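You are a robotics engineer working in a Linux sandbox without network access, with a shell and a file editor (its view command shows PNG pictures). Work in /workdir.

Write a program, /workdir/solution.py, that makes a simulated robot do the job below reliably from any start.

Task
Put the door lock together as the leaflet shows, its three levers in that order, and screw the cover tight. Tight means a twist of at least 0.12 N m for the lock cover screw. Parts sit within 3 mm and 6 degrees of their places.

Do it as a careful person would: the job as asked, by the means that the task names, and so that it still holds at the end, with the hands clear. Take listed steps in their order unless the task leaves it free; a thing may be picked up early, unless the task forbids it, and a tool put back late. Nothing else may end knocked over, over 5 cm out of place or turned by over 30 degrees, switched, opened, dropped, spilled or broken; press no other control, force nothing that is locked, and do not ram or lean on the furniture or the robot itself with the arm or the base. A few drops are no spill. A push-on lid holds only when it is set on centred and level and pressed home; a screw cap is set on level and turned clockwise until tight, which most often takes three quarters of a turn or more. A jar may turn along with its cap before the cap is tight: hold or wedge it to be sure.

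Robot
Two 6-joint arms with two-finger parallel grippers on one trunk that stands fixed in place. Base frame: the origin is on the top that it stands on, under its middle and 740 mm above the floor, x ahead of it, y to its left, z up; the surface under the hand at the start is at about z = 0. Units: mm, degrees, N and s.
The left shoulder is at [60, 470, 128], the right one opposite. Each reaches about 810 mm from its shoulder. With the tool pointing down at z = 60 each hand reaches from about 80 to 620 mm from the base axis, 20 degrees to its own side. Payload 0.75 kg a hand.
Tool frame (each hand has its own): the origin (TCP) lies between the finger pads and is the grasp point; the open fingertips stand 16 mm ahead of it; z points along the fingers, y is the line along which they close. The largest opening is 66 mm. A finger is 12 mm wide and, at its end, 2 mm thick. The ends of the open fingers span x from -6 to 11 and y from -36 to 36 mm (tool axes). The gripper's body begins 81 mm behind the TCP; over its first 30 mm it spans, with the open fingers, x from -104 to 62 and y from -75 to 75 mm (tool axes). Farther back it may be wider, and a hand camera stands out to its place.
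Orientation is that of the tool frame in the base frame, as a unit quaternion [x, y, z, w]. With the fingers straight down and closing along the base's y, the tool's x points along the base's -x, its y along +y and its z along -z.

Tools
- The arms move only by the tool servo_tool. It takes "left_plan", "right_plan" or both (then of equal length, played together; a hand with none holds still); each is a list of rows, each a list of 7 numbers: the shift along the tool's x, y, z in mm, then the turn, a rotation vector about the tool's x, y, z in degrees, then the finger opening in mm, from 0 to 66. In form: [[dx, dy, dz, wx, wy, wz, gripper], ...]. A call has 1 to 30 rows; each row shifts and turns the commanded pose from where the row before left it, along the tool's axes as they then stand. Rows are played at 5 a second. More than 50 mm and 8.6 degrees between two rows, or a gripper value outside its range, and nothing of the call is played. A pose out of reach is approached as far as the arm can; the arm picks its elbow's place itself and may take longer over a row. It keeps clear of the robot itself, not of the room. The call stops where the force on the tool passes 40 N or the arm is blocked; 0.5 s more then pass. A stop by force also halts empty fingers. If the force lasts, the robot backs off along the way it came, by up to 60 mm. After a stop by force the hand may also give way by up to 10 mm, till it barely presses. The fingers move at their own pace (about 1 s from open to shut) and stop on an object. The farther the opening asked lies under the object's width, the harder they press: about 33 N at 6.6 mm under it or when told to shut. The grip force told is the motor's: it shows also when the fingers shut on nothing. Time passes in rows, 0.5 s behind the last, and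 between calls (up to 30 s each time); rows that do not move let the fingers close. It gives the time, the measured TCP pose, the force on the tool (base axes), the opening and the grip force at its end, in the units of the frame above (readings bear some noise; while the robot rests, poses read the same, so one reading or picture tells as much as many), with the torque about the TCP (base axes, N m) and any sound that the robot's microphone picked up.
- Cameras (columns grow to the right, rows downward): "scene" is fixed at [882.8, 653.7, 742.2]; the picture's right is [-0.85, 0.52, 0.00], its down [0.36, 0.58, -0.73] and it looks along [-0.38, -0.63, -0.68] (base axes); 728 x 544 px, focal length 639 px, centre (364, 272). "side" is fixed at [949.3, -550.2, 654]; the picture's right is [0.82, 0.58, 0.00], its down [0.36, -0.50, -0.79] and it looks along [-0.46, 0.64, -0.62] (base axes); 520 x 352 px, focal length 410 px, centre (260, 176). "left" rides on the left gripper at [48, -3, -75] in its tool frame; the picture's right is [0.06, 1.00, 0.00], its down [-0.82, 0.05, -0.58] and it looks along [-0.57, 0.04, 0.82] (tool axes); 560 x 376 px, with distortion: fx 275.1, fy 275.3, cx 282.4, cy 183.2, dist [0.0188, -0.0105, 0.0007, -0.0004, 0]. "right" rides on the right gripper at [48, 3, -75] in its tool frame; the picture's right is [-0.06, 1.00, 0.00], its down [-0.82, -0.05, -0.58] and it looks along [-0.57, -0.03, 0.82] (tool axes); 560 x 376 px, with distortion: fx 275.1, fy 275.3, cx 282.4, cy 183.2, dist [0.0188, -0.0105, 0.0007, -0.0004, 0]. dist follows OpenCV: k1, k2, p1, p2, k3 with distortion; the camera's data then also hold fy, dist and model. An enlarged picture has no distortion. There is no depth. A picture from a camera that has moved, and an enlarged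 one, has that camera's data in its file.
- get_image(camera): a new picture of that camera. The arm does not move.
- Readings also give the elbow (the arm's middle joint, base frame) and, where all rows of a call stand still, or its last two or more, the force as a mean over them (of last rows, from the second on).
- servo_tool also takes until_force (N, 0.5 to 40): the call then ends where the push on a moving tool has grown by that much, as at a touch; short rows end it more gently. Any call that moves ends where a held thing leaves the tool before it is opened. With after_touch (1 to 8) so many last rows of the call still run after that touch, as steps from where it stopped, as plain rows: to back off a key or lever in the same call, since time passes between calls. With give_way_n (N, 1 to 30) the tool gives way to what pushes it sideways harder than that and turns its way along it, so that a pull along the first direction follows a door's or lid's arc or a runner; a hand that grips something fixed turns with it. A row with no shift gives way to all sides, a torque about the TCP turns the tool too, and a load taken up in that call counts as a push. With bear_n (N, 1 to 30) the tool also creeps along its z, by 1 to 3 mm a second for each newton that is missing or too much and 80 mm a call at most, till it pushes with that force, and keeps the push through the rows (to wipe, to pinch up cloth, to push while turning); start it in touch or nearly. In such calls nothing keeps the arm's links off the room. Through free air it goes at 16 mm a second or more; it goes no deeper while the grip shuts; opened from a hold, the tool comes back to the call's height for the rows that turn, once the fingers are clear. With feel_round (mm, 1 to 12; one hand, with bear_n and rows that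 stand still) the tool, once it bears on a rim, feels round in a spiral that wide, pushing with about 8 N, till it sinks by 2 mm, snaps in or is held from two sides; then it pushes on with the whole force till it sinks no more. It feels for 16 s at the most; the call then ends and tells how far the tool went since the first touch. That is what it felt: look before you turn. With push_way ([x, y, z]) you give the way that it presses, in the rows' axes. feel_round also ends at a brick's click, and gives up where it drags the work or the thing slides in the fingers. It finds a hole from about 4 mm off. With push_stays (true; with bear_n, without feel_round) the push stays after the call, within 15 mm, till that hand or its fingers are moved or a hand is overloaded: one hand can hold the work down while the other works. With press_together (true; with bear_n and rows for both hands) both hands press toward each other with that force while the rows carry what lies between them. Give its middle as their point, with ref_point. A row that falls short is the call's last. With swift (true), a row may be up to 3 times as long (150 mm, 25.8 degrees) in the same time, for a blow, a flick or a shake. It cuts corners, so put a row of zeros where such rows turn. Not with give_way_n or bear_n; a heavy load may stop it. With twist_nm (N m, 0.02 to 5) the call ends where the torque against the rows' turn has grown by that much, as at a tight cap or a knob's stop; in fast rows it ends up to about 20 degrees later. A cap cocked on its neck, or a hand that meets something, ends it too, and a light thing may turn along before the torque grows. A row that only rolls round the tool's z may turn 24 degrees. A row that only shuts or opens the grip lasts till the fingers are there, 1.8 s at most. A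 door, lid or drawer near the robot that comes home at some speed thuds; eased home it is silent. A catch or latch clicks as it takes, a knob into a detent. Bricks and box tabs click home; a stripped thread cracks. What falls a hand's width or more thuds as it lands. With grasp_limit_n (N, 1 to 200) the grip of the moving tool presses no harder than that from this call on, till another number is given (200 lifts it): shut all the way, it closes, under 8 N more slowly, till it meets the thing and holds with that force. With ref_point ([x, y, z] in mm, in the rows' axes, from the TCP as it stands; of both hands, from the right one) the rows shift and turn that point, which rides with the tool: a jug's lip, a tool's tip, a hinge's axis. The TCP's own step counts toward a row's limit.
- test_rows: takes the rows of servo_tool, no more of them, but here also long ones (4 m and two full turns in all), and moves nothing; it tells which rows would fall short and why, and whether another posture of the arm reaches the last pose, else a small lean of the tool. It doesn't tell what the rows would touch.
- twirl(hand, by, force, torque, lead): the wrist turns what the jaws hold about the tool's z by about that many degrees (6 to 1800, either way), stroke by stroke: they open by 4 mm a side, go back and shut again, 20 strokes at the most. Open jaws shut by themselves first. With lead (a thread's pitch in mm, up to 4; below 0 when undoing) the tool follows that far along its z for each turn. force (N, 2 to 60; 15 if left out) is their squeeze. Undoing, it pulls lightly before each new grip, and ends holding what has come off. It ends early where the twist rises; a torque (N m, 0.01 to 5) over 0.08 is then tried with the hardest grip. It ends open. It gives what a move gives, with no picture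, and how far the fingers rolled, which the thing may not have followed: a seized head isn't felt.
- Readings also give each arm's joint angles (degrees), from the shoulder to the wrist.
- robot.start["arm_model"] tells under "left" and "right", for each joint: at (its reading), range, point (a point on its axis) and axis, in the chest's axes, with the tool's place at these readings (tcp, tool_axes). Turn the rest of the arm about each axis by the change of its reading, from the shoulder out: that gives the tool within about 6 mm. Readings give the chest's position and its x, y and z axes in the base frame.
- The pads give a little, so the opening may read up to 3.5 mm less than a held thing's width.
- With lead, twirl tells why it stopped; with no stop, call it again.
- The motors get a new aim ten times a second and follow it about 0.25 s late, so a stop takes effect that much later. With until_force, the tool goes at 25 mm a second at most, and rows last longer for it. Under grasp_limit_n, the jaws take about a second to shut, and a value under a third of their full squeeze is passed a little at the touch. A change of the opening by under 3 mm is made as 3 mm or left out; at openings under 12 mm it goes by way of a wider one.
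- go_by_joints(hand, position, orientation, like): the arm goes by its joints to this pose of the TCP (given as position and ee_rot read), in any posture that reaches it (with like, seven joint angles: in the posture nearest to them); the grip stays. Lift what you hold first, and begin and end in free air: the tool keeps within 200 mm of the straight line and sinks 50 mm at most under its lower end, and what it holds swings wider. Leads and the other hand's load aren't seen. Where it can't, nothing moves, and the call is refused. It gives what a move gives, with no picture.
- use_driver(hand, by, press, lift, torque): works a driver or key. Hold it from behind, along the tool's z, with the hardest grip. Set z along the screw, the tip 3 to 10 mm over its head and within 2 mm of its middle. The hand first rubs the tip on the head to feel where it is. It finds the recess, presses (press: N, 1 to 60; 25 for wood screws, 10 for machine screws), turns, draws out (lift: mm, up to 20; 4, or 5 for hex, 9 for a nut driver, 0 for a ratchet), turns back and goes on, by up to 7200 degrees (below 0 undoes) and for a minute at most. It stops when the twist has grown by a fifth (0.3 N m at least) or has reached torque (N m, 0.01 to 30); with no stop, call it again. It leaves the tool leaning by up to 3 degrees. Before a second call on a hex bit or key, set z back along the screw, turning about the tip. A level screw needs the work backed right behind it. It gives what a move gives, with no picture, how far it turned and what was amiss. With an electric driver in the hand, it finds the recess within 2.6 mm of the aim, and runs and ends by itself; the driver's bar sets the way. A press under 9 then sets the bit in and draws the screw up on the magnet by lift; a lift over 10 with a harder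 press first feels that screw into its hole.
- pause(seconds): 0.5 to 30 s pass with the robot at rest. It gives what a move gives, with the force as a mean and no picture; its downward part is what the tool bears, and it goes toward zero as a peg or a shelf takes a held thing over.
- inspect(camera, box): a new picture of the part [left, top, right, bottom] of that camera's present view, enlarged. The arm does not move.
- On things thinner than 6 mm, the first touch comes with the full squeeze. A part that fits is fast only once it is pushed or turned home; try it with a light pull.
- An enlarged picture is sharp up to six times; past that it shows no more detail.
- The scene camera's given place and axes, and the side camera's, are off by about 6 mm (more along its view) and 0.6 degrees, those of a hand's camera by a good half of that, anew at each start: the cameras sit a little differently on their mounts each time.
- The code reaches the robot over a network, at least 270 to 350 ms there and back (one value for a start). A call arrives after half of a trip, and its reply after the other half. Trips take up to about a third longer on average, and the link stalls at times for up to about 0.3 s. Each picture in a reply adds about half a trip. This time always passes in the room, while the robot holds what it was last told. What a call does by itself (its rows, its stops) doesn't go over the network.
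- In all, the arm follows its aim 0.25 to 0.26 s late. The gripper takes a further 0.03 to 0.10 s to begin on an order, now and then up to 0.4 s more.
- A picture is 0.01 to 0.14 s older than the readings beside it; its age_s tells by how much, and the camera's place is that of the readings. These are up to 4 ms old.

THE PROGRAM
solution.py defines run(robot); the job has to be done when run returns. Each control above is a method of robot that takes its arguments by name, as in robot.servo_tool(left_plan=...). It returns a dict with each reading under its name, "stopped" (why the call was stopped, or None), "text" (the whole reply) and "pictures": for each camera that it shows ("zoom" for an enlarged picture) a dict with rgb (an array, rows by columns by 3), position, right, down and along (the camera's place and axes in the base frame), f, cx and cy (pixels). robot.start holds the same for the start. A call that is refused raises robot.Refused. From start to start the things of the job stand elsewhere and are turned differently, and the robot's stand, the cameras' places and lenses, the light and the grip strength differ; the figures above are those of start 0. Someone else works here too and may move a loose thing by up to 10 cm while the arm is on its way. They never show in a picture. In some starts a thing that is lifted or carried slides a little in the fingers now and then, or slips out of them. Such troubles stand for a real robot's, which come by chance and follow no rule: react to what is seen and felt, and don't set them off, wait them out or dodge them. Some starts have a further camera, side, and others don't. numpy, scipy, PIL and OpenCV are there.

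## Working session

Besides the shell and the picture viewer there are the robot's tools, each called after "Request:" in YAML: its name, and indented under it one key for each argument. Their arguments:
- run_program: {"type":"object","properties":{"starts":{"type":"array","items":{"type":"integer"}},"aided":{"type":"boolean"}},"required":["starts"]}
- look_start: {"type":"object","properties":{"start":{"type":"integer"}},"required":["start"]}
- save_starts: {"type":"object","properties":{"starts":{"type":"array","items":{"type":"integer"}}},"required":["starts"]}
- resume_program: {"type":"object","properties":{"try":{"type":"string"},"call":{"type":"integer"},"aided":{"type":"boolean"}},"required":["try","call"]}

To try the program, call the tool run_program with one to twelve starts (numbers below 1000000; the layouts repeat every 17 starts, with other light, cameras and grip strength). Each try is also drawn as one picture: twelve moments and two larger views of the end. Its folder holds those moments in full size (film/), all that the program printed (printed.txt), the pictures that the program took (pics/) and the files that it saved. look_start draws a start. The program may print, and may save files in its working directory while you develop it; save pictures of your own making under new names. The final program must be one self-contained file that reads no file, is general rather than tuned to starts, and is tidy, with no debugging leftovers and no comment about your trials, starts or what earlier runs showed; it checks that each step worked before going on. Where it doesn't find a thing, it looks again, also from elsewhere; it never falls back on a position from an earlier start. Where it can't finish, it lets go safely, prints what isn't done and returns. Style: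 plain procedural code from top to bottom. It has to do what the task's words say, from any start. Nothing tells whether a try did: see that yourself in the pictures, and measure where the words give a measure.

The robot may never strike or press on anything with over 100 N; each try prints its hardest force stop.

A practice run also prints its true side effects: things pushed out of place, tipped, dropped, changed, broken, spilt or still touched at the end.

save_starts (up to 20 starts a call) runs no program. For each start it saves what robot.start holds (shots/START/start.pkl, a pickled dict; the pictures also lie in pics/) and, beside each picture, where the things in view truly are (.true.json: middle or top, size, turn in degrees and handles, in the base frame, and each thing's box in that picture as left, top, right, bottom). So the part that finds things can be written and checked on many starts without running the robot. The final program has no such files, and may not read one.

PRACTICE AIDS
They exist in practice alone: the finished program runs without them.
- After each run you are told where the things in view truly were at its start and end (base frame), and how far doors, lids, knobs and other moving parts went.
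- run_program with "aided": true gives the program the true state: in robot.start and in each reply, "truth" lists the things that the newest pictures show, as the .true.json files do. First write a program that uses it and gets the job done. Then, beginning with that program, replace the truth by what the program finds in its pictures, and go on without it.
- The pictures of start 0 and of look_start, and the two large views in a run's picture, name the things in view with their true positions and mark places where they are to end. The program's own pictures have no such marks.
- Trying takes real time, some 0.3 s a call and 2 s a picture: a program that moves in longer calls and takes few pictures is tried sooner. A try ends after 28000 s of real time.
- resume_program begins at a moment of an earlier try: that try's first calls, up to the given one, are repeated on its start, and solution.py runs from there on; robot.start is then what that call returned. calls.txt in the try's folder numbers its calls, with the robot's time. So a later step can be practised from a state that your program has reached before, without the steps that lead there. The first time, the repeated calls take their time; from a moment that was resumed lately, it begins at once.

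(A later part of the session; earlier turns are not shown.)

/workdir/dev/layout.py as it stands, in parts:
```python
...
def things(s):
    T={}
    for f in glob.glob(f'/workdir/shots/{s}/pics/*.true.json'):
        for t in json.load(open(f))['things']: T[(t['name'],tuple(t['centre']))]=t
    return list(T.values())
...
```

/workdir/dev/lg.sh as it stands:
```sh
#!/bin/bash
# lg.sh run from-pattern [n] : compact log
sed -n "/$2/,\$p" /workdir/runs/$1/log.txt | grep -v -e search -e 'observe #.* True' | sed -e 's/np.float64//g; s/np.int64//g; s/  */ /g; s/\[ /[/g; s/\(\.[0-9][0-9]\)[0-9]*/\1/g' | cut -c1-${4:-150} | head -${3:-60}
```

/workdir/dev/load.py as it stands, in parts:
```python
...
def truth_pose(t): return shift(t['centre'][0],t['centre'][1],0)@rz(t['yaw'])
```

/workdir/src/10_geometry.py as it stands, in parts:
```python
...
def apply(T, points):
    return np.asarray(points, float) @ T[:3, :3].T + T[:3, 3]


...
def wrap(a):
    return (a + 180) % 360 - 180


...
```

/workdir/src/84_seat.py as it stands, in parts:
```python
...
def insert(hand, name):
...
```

View /workdir/start0/pics/000_scene.png

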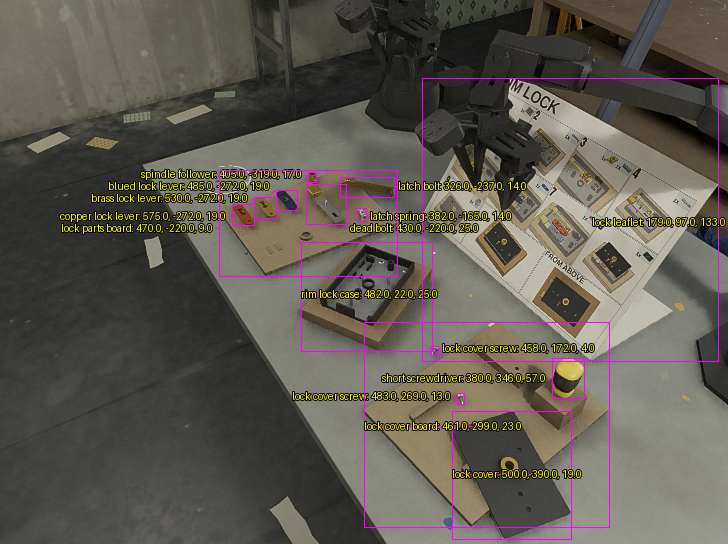

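```bash
cd /workdir && ls runs runs/014_start0 | head -80; cat dev/t_plan.py dev/rec.py dev/layout.py; dev/lg.sh 014_start0 'DRAG' 140 170
```

```text
runs:
002_start6
003_start0
004_start0
004_start18
005_start0
006_start1
006_start13
006_start4
006_start6
007_start0
007_start1
007_start3
008_start0
009_start0
009_start5
010_start0
011_start19
011_start21
011_start22
011_start25
011_start29
011_start30
012_start0
012_start2
013_start0
013_start6
014_start0
014_start6

runs/014_start0:
calls.txt
film
film.png
log.pkl
log.txt
pics
printed.txt
solution.py
v001.jpg
v002.jpg
v003.jpg
v004.jpg
v005.jpg
v006.jpg
v007.jpg
v008.jpg
v009.jpg
v010.jpg
v011.jpg
v012.jpg
v013.jpg
v014.jpg
v015.jpg
v016.jpg
v017.jpg
v018.jpg
v019.jpg
v020.jpg
v021.jpg
v022.jpg
v023.jpg
v024.jpg
v025.jpg
v026.jpg
v027.jpg
v028.jpg
v029.jpg
v030.jpg
v031.jpg
v032.jpg
v033.jpg
v034.jpg
v035.jpg
v036.jpg
v037.jpg
v038.jpg
v039.jpg
v040.jpg
v041.jpg
from load import *
import time,pickle,json
from layout import things as true_things
NAMES={'rim lock case':'case','latch bolt':'latch','latch spring':'spring','spindle follower':'follower','dead bolt':'dead bolt','brass lock lever':'brass lever','blued lock lever':'blued lever','copper lock lever':'copper lever','lock cover':'cover','lock leaflet':'leaflet','short screwdriver':'driver','lock cover board':'tool board','lock parts board':'parts board','lock cover screw':'screw'}
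class R: pass
def fake(s):
    r=R(); r.start=pickle.load(open(f'/workdir/shots/{s}/start.pkl','rb')); wake(r)
    for t in true_things(s):
        n=NAMES.get(t['name'])
        if n is None: continue
        if n=='screw': n=SCREWS[SCREWS[0] in state]
        T=truth_pose(t) if n in FURNITURE else shift(*t['centre'][:2],12)@rz(t['yaw']) if n=='driver' else lying(n,np.array(t['centre'],float),rx(78) if n in SCREWS else np.eye(4),t['yaw'])
        believe(n,T,np.ones(6))
def best(hand,name):
    k,tips,cost=seatable(name); P=place('case')@tips; pick=effort(hand,place(name)@GRIPS[name][0])
    c=cost+GRIPS[name][2][k]+effort(hand,P)+np.minimum(pick,3)[k]; i=c.argmin()
    return '%d%s/%d'%(round(angle(P[i,:3,2],-UP)),'R' if pick[k[i]]>3 else '',solve(hand,P[i])[2]) if c[i]<99 else 'X'
if __name__=='__main__':
  for s in range(17):
    fake(s); out=[]; t0=time.process_time()
    for hand,names in (('right',list(SEATS)[:7]),('left',list(SEATS)[7:])):
        T=place('case'); route=case_route(hand,names)
        if route: state['case']=route[-1]
        g=gap(T,place('case'))
        out.append('%5.1f>%4.1f (%4d %4d %4d) '%(now['plan'][1],now['plan'][0],g[0],g[1],g[5])+' '.join(best(hand,n) for n in names))
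        if hand=='left': out.append(str([int(solve(hand,place('case')@SEATS[n]@shift(0,0,14)@GRIPS['driver'][0][0])[2]) if strain(hand,place('case')@SEATS[n]@shift(0,0,14)@GRIPS['driver'][0][0])<9 else 'X' for n in SCREWS]))
        for n in names: forget(n)
    print('%2d'%s,'%4d'%heading(T[:3,0]),' | '.join(out))
  print(time.process_time()-t0)
"""Development only: records all calls of a try, and loads them again with their pictures."""
import pickle,glob,os,time
import numpy as np
class Rec:
    def __init__(s,robot):
        s._r=robot; s.start=robot.start; s.Refused=robot.Refused; s._f=open('log.pkl','wb'); s._put('start',{},robot.start); s.tag=None
    def _put(s,name,k,r):
        r=dict(r); r['pictures']={c:{a:b for a,b in p.items() if a!='rgb'} for c,p in r.get('pictures',{}).items()}
        pickle.dump((name,k,r,getattr(s,'tag',None) if name!='start' else None),s._f); s._f.flush()
    def __getattr__(s,name):
        if name.startswith('_'): raise AttributeError(name)
        def call(**k):
            r=getattr(s._r,name)(**k); s._put(name,k,r); return r
        return call
def load(d):
    L=[]
    with open(d+'/log.pkl','rb') as f:
        while True:
            try: L.append(pickle.load(f))
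            except (EOFError,pickle.UnpicklingError): break
    files=sorted(glob.glob(d+'/pics/*.png'),key=lambda f:int(os.path.basename(f).split('_')[0]))
    for n,k,r,t in L:
        for c,p in r['pictures'].items():
            f=[x for x in files if x.endswith('_'+c+'.png')]
            if f: p['file']=f[0]; files.remove(f[0])
    return L
def rgb(p):
    from PIL import Image
    if 'rgb' not in p: p['rgb']=np.array(Image.open(p['file']).convert('RGB'))
    return p
from load import *
import json
def things(s):
    T={}
    for f in glob.glob(f'/workdir/shots/{s}/pics/*.true.json'):
        for t in json.load(open(f))['things']: T[(t['name'],tuple(t['centre']))]=t
    return list(T.values())
def poly(t,grow=0):
    a,b=t['size'][0]/2+grow,t['size'][1]/2+grow
    return apply(truth_pose(t),[(a,b,0),(-a,b,0),(-a,-b,0),(a,-b,0)])[:,:2]
def hit(p,q): return cv2.intersectConvexConvex(p.astype(np.float32),q.astype(np.float32))[0]>0
if __name__=='__main__':
  ims=[]
  for s in range(17):
    im=np.full((330,480,3),255,np.uint8); f=lambda p:np.int32(np.c_[240-np.array(p)[:,1]*.5,(720-np.array(p)[:,0])*.5])
    T=things(s); obst=[]
    for t in T:
        if t['centre'][2]<-5 or abs(t['centre'][1])>600 or t['centre'][0]>700: continue
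        col=(0,0,255) if 'case' in t['name'] else (120,120,120) if 'board' in t['name'] or 'leaf' in t['name'] else (200,120,0)
        cv2.polylines(im,[f(poly(t))],True,col,1)
        if 'case' in t['name']: case=t; cv2.line(im,*f(apply(truth_pose(t),[(0,0,0),(95,0,0)])),col,1)
        elif 'screw' not in t['name'] or t['centre'][2]<6: obst.append(poly(t,4))
    out=[]
    for sh,col in(((60,-470),(255,0,0)),((60,470),(0,160,0))):
        cv2.circle(im,f([sh])[0],int(555*.5),col,1)
        row=[]
        for yaw in (0,25,50,70,90,130):
            c=sorted(((np.hypot(x-sh[0],y-sh[1]),x,y) for x in range(330,560,5) for y in range(-150,200,5)))
            for d,x,y in c:
                P=poly(dict(case,centre=[x,y,0],yaw=yaw))
                if -140<y<190 and not any(hit(P,q) for q in obst): break
            row.append(int(d))
            if yaw==50: cv2.polylines(im,[f(P)],True,col,1)
        out.append(row)
    print(s,case['yaw'],out); cv2.putText(im,str(s),(5,20),0,.7,(0,0,0),2); ims.append(im)
  mont(ims,'/workdir/m1.png',5,384)
 78.9 DRAG right [486.32 23.76 -150.24] -> [356.32 -12.24 -90.24] 13 [7.53 21.27]
 78.9 best_grip case ((0.70), (315), 18) lean 20 [55.61 -45.5 33.42]
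 92.8 saw case right step [-1.41 -1.16 -2.21 0.13 0.01 -0.26] surprise 3 support 0.68
 95.1 settle True calls 0 [-0.48 1.08 -0.59 -0.04 0.21 0.28]
 95.1 saw case right step [-0.06 0.92 0.32 0.04 -0.07 0.08] surprise 2 support 0.65
 98.5 settle True calls 1 [-0.71 -0.05 -0.31 -0.21 0.07 0.22]
 99.9 grasp right [415.02 33.71 34.91] F [-3.9 -6.3 0.6] M [0.12 -0.23 0. ] w 2.8 33.0 None
 102.0 drag step [-23.89 -27.41 -0.95 -0.02 -0.34 11.17] case [462.28 7.82 -138.91] F [5.8 7.5 -0.6] [0.11, -0.06, -0.09] 2.8
 102.0 saw case scene step [-1.95 -5.95 -9.04 0.33 -0.22 -0.66] surprise 85 support 0.57
 104.6 drag step [-10.61 -4.18 0.35 -0.32 -0.16 0.35] case [454.17 4.52 -139.25] F [7.2 6.4 1.2] [0.03, 0.1, 0.04] 2.8
 104.6 saw case scene step [-2.88 -4.77 -5.24 -0.37 -0.17 -0.06] surprise 33 support 0.59
 107.2 drag step [-9.07 0.24 0.19 -0.17 0.78 0.13] case [445.01 4.66 -139.2 ] F [7.8 4.1 0.1] [-0.05, -0.06, -0.11] 2.8
 107.2 saw case scene step [-1.98 -3.85 -4.01 -0.44 -0.16 -0.11] surprise 21 support 0.60
 109.6 drag step [-16.88 -3.11 -0.04 0.51 -0.26 7.05] case [427.47 10.39 -132.28] F [6.6 2.8 -1.3] [-0.07, -0.11, -0.23] 2.8
 109.6 saw case scene step [-1.14 -3.71 -3.25 -0.42 -0.18 -0.38] surprise 17 support 0.60
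 112.5 drag step [-22.75 -10.07 0.51 -0.04 -0.32 12.69] case [401.17 15.56 -119.99] F [6.8 5.8 0.2] [-0.06, 0.04, -0.27] 2.8
 112.5 saw case scene step [-1.57 -2.98 -2.89 -0.41 -0.2 0.05] surprise 14 support 0.59
 115.2 drag step [-15.14 -14.29 0.32 -0.27 0.31 12.6 ] case [378.59 15.57 -107.42] F [6.2 5.4 -0.8] [0.05, -0.04, -0.15] 2.8
 115.2 saw case scene step [-2.24 -2.78 -2.96 -0.4 -0.17 0.25] surprise 16 support 0.63
 117.9 drag step [-7.86 -22.7 0.2 0.2 0.13 12.02] case [360.33 4.85 -95.28] F [6. 6.5 1. ] [0.06, -0.08, -0.03] 2.8
 117.9 saw case scene step [-1.68 -1.9 -1.96 -0.33 -0.14 0.33] surprise 9 support 0.66
 120.4 drag step [-4.04 -17.22 0.05 0.04 -0.31 5.43] case [350.54 -7.75 -89.68] F [4.1 8.8 0.5] [0.12, -0.03, 0.01] 2.8
 120.4 saw case scene step [-1.55 -1.95 -1.68 -0.28 -0.11 0.32] surprise 6 support 0.66
 122.4 drag step [2.12 -4.64 0.18 -0.46 0.14 0.67] case [351.52 -12.14 -88.86] F [-1.1 2. -3.7] [0.19, -0.01, 0.22] 2.8
 122.4 saw case scene step [-1.59 -0.83 -1.59 -0.29 -0.02 0.68] surprise 5 support 0.66
 124.5 drag step [2.27 0.64 1.06 0.19 -0.08 -1.58] case [354.91 -11.95 -89.91] F [-1.5 1.1 -2.1] [0.01, 0.13, 0.41] 2.8
 124.5 saw case scene step [-1.94 -1.03 -1.16 -0.31 0.3 0.54] surprise 8 support 0.66
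 129.9 saw case right step [-0.78 0.81 1.7 0.04 -0.02 0.49] surprise 1 support 0.66
 129.9 dragged [353.33 -11.77 -89.13]
 129.9 ==== latch
 129.9 best_grip latch ((0.83), (979), 23) lean 17 [5.83 0. 3.62]
 133.9 saw latch right step [-5.66 -7.67 -6.13 -1.34 -0.41 1.76] surprise 6 support 0.85
 137.3 settle True calls 1 [0.12 0.18 0.09 0.22 -0.22 0.28]
 137.3 saw latch right step [-0.42 0.35 -0.11 0.46 -0.4 0.17] surprise 2 support 0.87
 140.7 settle True calls 1 [0.37 0.4 0.25 0.22 -0.08 -0.38]
 141.9 grasp right [321.49 -237.01 9.81] F [1.2 1.1 4.3] M [-0.03 0.06 -0.03] w 7.1 33.3 None
 143.6 saw latch right step [-0.27 0.14 -0.66 1.06 -0.3 0.59] surprise 1 support 0.84
 143.6 seat_plan latch cost 0.09 drop 0.0
 153.2 saw latch right step [0.02 0.13 0.43 0.21 -0.17 0.03] surprise 0 support 0.88
 153.2 saw case right step [-0.51 -1.06 -0.59 0.08 0.27 -0.06] surprise 2 support 0.75
 153.2 at seat latch True [-1.37 -0.94 36.12 0.63 0.35 0.45]
 155.9 saw latch right step [0.04 0.03 0.5 0.5 -0.23 0.01] surprise 1 support 0.89
 155.9 saw case right step [0.25 0.56 1.36 0.17 -0.31 -0.1 ] surprise 13 support 0.72
 155.9 at seat latch True [-0.23 -0.15 19.25 0.11 0.24 -0.15]
 155.9 settle True calls 0 [0.18 -0.22 -1.13 -0.24 0.11 0.15]
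 158.1 sink latch [-1.49 1.17 15.34 -0.21 0.07 0.02] F [-4.4 -5.4 -2. ] lead [-0.08 0.17 0.5 -0.06 -0.71 -0.22]
 159.3 sink latch [-0.44 0.28 10.28 0.03 -0.16 0.05] F [4.9 6.5 -1.1] lead [0.12 -1.06 0.81 -0.03 -0.32 0.29]
 160.6 sink latch [-1.22 0.46 8.62 0.11 0.08 0.07] F [2.8 5.9 -0.4] lead [-0.22 -0.87 1.07 0.21 -0.53 -0.34]
 161.8 sink latch [-1.16 0.47 8.15 0.19 0.16 0.07] F [2.5 4.2 -0.7] lead [-0.22 -0.69 0.96 0.22 -0.49 -0.33]
 163.0 sink latch [0.32 0.17 4.32 0.01 -0. 0.03] F [3.7 5.5 -1.6] lead [-0.16 -0.88 0.91 0.18 -0.5 -0.31]
 164.3 sink latch [0.39 -0.13 0.07 -0.16 -0.15 -0.02] F [-1.9 -1.8 2.2] lead [-0.14 0.54 0.89 0.13 -0.62 -0.34]
 164.3 sink left 0.1
 164.3 saw latch right step [-0.01 0.02 0.07 0.24 -0.16 0.03] surprise 0 support 0.90
 164.3 saw case right step [-0.27 -0.32 -1.12 -0.05 -0.08 -0.01] surprise 6 support 0.73
 164.3 at seat latch True [0.09 0.14 1.24 -0.07 0.13 0.02]
 171.6 saw case right step [0.71 -0.39 -0.14 0.06 -0.11 -0.1 ] surprise 2 support 0.74
 171.6 saw latch right step [-0.06 -0.23 0.1 0.83 -0.23 -0.04] surprise 0 support 0.90
 171.6 INSERTED latch [0.53 -0.08 1.32 -0.02 0.81 0.01]
 171.6 ==== follower
 171.6 best_grip follower ((6.65e-05), (956), 31) lean 1 [-0. -0. 8.]
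 179.5 saw follower right step [-2.83 -10.31 -7.2 -1.33 0.3 1.31] surprise 8 support 0.79
 181.7 settle True calls 0 [0.42 1.19 1.08 0.29 -0.4 -0.53]
 181.7 saw follower right step [0.01 0.18 -0.55 -0.17 0. 0.32] surprise 1 support 0.80
 191.2 settle True calls 6 [-0.44 0.76 -0.4 0.37 0.09 -0.08]
 192.5 grasp right [406.92 -322.19 16.2 ] F [-2.3 -0.9 0.1] M [-0.04 -0.03 -0.05] w 14.6 32.2 None
 194.1 saw follower right step [0.29 0.48 -0.41 0.36 -0.31 0.41] surprise 0 support 0.71
 194.1 seat_plan follower cost 0.00 drop 0.0
 200.3 saw follower right step [-0. -0.04 -0.02 0.02 0.21 0.19] surprise 0 support 0.66
 200.3 saw case right step [-0.5 -0.16 0.11 -0. 0.17 -0.04] surprise 0 support 0.69
 200.3 at seat follower True [-1.86 -0.72 20.44 -0.34 0.44 0.41]
 203.0 saw follower right step [-0.03 -0.03 -0.03 -0.21 0.11 -0.02] surprise 0 support 0.75
 203.0 saw case right step [0.03 0.37 0.25 0.12 -0.06 0.02] surprise 1 support 0.70
 203.0 at seat follower True [0.78 1.47 8. 0.26 -0.26 0.05]
 210.2 settle True calls 5 [-0.19 0.11 1.64 0.1 -0.07 -0.18]
 211.4 sink follower [0.42 0.29 1.87 0.04 -0.11 -0.01] F [0.6 0.5 1.3] lead [0.18 0.72 0.54 -0.06 -0.3 0.3 ]
 212.6 sink follower [0.26 -0.17 -0.11 0.16 -0.01 0.01] F [0.7 0.6 2. ] lead [0.11 0.92 0.22 0.3 -0.03 0.23]
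 212.6 sink left -0.1
 212.6 saw follower right step [-0.09 0.05 0.08 0.13 0.17 0.32] surprise 0 support 0.79
 212.6 saw case right step [-0.39 0.07 -0.03 0.03 -0.1 0.14] surprise 2 support 0.69
 212.6 at seat follower True [0.34 0.19 -0.03 0.06 0.03 0.11]
 220.0 saw case right step [0.73 -0.21 -0.14 0.17 0.05 -0.22] surprise 5 support 0.71
 220.0 saw follower right step [0.01 0.12 0.3 -0.04 0.13 0.15] surprise 0 support 0.83
 220.0 INSERTED follower [-0.03 0.4 0.02 -0.03 0.08 0.17]
 220.0 ==== spring
 220.0 best_grip spring ((0.72), (815), 25) lean 2 [-0. 0. 2.2]
 224.9 saw spring right step [-3.08 -5.84 -9.96 -1.27 1.04 0.76] surprise 19 support 0.54
 227.1 settle True calls 0 [-0.82 1.85 1.15 0.23 -0.6 0.29]
 227.1 saw spring right step [0.54 1.16 -0.48 -0.56 3.74 0.62] surprise 11 support 0.52
 230.3 settle True calls 1 [-0.08 -0.81 -0.33 0.07 0.36 -0.27]
 231.8 grasp right [383.87 -165.56 12.67] F [1.9 2. -0.1] M [0. 0.04 -0.07] w 8.7 33.2 None
 233.4 saw spring right step [-0.19 0.01 -0.14 -0.53 1.1 0.3 ] surprise 0 support 0.60
 233.4 seat_plan spring cost 0.57 drop 4.5
 240.1 saw spring right step [0.04 0.25 0.54 -0.74 -2.49 -0.08] surprise 2 support 0.54
 240.1 saw case right step [-0.2 0.1 0.63 0.21 -0.15 -0.04] surprise 1 support 0.70
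 240.1 at seat spring True [-2.37 -0.93 26.86 0.53 -0.81 0.44]
 242.7 saw spring right step [0.02 0.13 0.28 -0.12 0.22 -0.1 ] surprise 0 support 0.55
 242.7 saw case right step [0.14 0.49 0.07 0.27 -0.12 -0.14] surprise 2 support 0.71
 242.7 at seat spring True [-0.83 -0.8 16.68 -0.1 0.03 -0.22]
 245.0 settle True calls 1 [0.23 0.6 0.4 0.06 -0.03 -0.12]
 246.2 sink spring [1.79 -0.17 8.41 -0.04 -0.37 0. ] F [-2.3 -3.1 0.9] lead [-0.14 0.69 0.11 0.06 -0.1 0.3 ]
 247.4 sink spring [0.52 0.64 5.21 0.2 -0.13 0.03] F [0. -0.6 1.1] lead [-0.14 0.79 0.49 0.4 -0.22 -0.35]
 248.7 sink spring [0.55 0.52 4.2 0.12 -0.21 0.03] F [0.2 -0.2 1.7] lead [-0.15 0.7 0.59 0.39 -0.35 -0.35]
 248.7 sink left -0.3
 248.7 saw spring right step [-0.07 -0.39 -0.73 0.63 -3.19 0.31] surprise 2 support 0.55
 248.7 saw case right step [-0.29 0.18 0.41 0.11 -0.01 -0.15] surprise 4 support 0.71
 248.7 at seat spring True [0.81 0.81 3.57 0.88 0.41 0.23]
 256.1 saw case right step [0.69 -0.4 -0.09 0.15 0.06 -0.09] surprise 2 support 0.72
 256.1 observe #48 spring False share 0.50 len 2322
 256.1 INSERTED spring [1.35 1.01 3.28 0.88 0.24 0.24]
 256.1 ==== dead bolt
 256.1 best_grip dead bolt ((0.61), (69), 37) lean 10 [-33.26 0. 7.52]
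 263.1 saw dead bolt right step [-1.43 -3.73 -3.14 -0.46 0.01 0.12] surprise 1 support 0.90
 265.3 settle True calls 0 [0.38 0.67 -1.32 -0.18 -0.11 -0.1 ]
 265.3 saw dead bolt right step [-0.63 -0.8 -0.06 -0.16 0.27 0.11] surprise 4 support 0.88
 268.8 settle True calls 1 [-0.01 0.18 -0.24 0.16 -0.15 0.07]
 270.0 grasp right [431.57 -254.89 22.98] F [2.2 1.4 4.1] M [-0.07 0.11 -0.02] w 21.1 32.2 None
 271.6 saw dead bolt right step [-0.39 -0.14 0.21 0.01 0.46 -0.12] surprise 0 support 0.85
 271.6 seat_plan dead bolt cost 0.92 drop 3.0
 279.0 saw dead bolt right step [-0.04 -0.03 -0.06 -0.26 0.18 0.13] surprise 0 support 0.87
 279.0 saw case right step [-0.19 0.12 0.37 0.04 0. -0.15] surprise 1 support 0.63
 279.0 at seat dead bolt True [-1.88 0.32 39.91 -3.8 0.07 0.23]
 281.7 saw dead bolt right step [-0.02 0.01 -0.03 -0.02 0.14 0.01] surprise 0 support 0.87
 281.7 saw case right step [0.22 0.35 0.09 0.01 -0.08 0.15] surprise 3 support 0.65
 281.7 at seat dead bolt True [1.86 0.68 26.04 -4.09 -0.46 0.26]
 290.1 settle True calls 6 [-0. 0.59 -0.21 0.12 -0.09 -0.28]
 291.3 sink dead bolt [-0.36 -0.41 19.02 -3.95 0.04 -0. ] F [1.4 0.6 -0.1] lead [0.11 0.72 0.14 0.14 0.24 0.32]
 292.5 sink dead bolt [-0.42 -0.18 15.46 -3.8 0.21 -0.14] F [-0.3 0.5 0. ] lead [-0.23 0.98 0.07 0.23 0.29 -0.46]
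 293.8 sink dead bolt [-0.07 -0.54 12.11 -3.97 -0.11 -0.12] F [-2. -3.8 -0.5] lead [-0.26 0.73 0.11 0.28 -0.3 -0.55]
 295.0 sink dead bolt [-0.39 -0.25 7.57 -3.9 -0.03 -0.25] F [1.3 1. -0.2] lead [-0.25 0.69 0.42 0.3 -0.02 -0.64]
 296.2 sink dead bolt [0.69 -0.78 2.67 -3.83 0.05 -0.2 ] F [0.3 2.1 -0.2] lead [-0.25 1.1 -0.43 0.29 0.52 -0.51]
 296.2 sink left -0.3
 296.2 saw dead bolt right step [0.04 0.01 -0.14 0.11 -0.33 0.01] surprise 0 support 0.88
 296.2 saw case right step [-0.37 0.37 0.45 0.12 -0.01 -0.05] surprise 1 support 0.65
 296.2 at seat dead bolt True [1. -0.44 2.05 -3.71 0.09 -0.13]
 303.8 saw case right step [0.53 -0.63 -0.44 -0.08 -0.04 0.03] surprise 2 support 0.66
 303.8 saw dead bolt right step [0.03 0.25 -1.31 0.55 -2.8 -0.24] surprise 2 support 0.85
 303.8 INSERTED dead bolt [0.54 -0.15 0.47 -1.32 0.64 -0.16]
 303.8 ==== brass lever
 303.8 best_grip brass lever ((1.03), (544), 35) lean 2 [-2. 0. 0.5]
 308.5 saw brass lever right step [-2.02 -5.82 -5.61 -0.25 1.21 0.25] surprise 3 support 0.91
```

```bash
cd /workdir && head -5 runs/014_start0/calls.txt | cut -c1-160; tail -2 runs/014_start0/calls.txt | cut -c1-160; cat dev/ed.py; python - <<'E'
import sys; sys.path.insert(0,'dev')
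from layout import *
for s in range(17):
    T=things(s); tb=[t for t in T if 'cover board' in t['name']][0]; B=inv(truth_pose(tb))
    out=[]
    for t in T:
        if 'driver' in t['name']: out.append('drv %s yaw %d tilt %s foot %s'%(apply(B,t['centre']).round(),wrap(t['yaw']-tb['yaw']),t.get('tilt'),t.get('foot_top_z')))
    for t in T:
        if 'cover screw' in t['name']: out.append('s %s t%s'%(t['centre'],t.get('tilt')))
        if t['name']=='lock cover': out.append('c %s t%s'%(t['centre'],t.get('tilt')))
    print(s,*out)
E
```

```text
1 4.5 s servo_tool
2 5.6 s servo_tool
3 5.9 s inspect
4 7.8 s servo_tool
5 8.1 s inspect
334 435.9 s inspect
335 441.9 s servo_tool
def sub(p,a,b):
    p='/workdir/'+p; s=open(p).read(); assert s.count(a)==1,(p,a,s.count(a)); open(p,'w').write(s.replace(a,b))
def block(p,a,b,new):
    p='/workdir/'+p; s=open(p).read(); i=s.index(a); j=s.index(b,i+1) if b else len(s); open(p,'w').write(s[:i]+new+s[j:])
def fn(p,name,new):
    """Replace a top-level function."""
    import re
    p='/workdir/'+p; s=open(p).read(); i=s.index('def %s('%name); m=re.search(r'\n\n\n+(?=\S)',s[i:]); j=i+m.start() if m else len(s)
    if new.strip(): open(p,'w').write(s[:i]+new.strip('\n')+(s[j:] if m else '\n'))
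    else: open(p,'w').write(s[:i]+(s[i+m.end():] if m else ''))
0 drv [57. 75. 57.] yaw -175 tilt 83 foot [8.0, 107.0] c [500.0, 390.0, 19.0] t9 s [483.0, 269.0, 13.0] t75 s [458.0, 172.0, 4.0] t76
1 drv [55. 75. 57.] yaw -174 tilt 83 foot [8.0, 107.0] c [552.0, 199.0, 23.0] t9 s [451.0, 340.0, 12.0] t71 s [436.0, 218.0, 13.0] t75
2 drv [56. 75. 57.] yaw -175 tilt 83 foot [8.0, 107.0] c [595.0, 267.0, 18.0] t9 s [457.0, 316.0, 13.0] t75 s [397.0, 199.0, 7.0] t180
3 drv [56. 75. 57.] yaw -175 tilt 83 foot [8.0, 107.0] c [606.0, 347.0, 19.0] t10 s [456.0, 307.0, 13.0] t75 s [459.0, 358.0, 13.0] t75
4 drv [56. 75. 57.] yaw -174 tilt 83 foot [8.0, 107.0] c [606.0, 325.0, 20.0] t10 s [515.0, 193.0, 13.0] t75 s [463.0, 214.0, 13.0] t75
5 drv [57. 74. 57.] yaw -175 tilt 83 foot [8.0, 107.0] c [602.0, 436.0, 18.0] t9 s [602.0, 278.0, 13.0] t75 s [481.0, 248.0, 4.0] t75
6 drv [57. 74. 57.] yaw -175 tilt 83 foot [8.0, 107.0] c [537.0, 288.0, 24.0] t0 s [595.0, 173.0, 4.0] t76 s [464.0, 365.0, 13.0] t75
7 drv [57. 74. 57.] yaw -175 tilt 83 foot [8.0, 107.0] c [519.0, 302.0, 23.0] t6 s [603.0, 299.0, 13.0] t75 s [521.0, 176.0, 13.0] t75
8 drv [57. 74. 57.] yaw -175 tilt 83 foot [8.0, 107.0] c [555.0, 308.0, 24.0] t0 s [444.0, 319.0, 13.0] t75 s [455.0, 359.0, 13.0] t75
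9 drv [56. 75. 57.] yaw -174 tilt 83 foot [8.0, 107.0] c [576.0, 269.0, 23.0] t5 s [460.0, 282.0, 13.0] t75 s [453.0, 250.0, 13.0] t75
10 drv [56. 74. 57.] yaw -175 tilt 83 foot [8.0, 107.0] c [566.0, 372.0, 22.0] t11 s [588.0, 260.0, 13.0] t75 s [441.0, 369.0, 13.0] t75
11 drv [56. 74. 57.] yaw -175 tilt 83 foot [8.0, 107.0] c [540.0, 252.0, 23.0] t5 s [418.0, 189.0, 13.0] t75 s [425.0, 325.0, 13.0] t75
12 drv [57. 75. 57.] yaw -174 tilt 83 foot [8.0, 107.0] c [606.0, 211.0, 17.0] t10 s [461.0, 348.0, 13.0] t75 s [441.0, 232.0, 13.0] t75
13 drv [57. 75. 57.] yaw -175 tilt 83 foot [8.0, 107.0] c [566.0, 251.0, 20.0] t9 s [404.0, 299.0, 13.0] t75 s [439.0, 189.0, 4.0] t76
14 drv [57. 74. 57.] yaw -175 tilt 83 foot [8.0, 107.0] c [597.0, 353.0, 20.0] t9 s [438.0, 386.0, 13.0] t75
15 drv [57. 74. 57.] yaw -175 tilt 83 foot [8.0, 107.0] c [551.0, 375.0, 21.0] t9 s [520.0, 228.0, 13.0] t75 s [582.0, 262.0, 13.0] t75
16 drv [56. 74. 57.] yaw -175 tilt 83 foot [8.0, 107.0] c [604.0, 376.0, 21.0] t10 s [483.0, 307.0, 13.0] t75 s [548.0, 195.0, 4.0] t76
```

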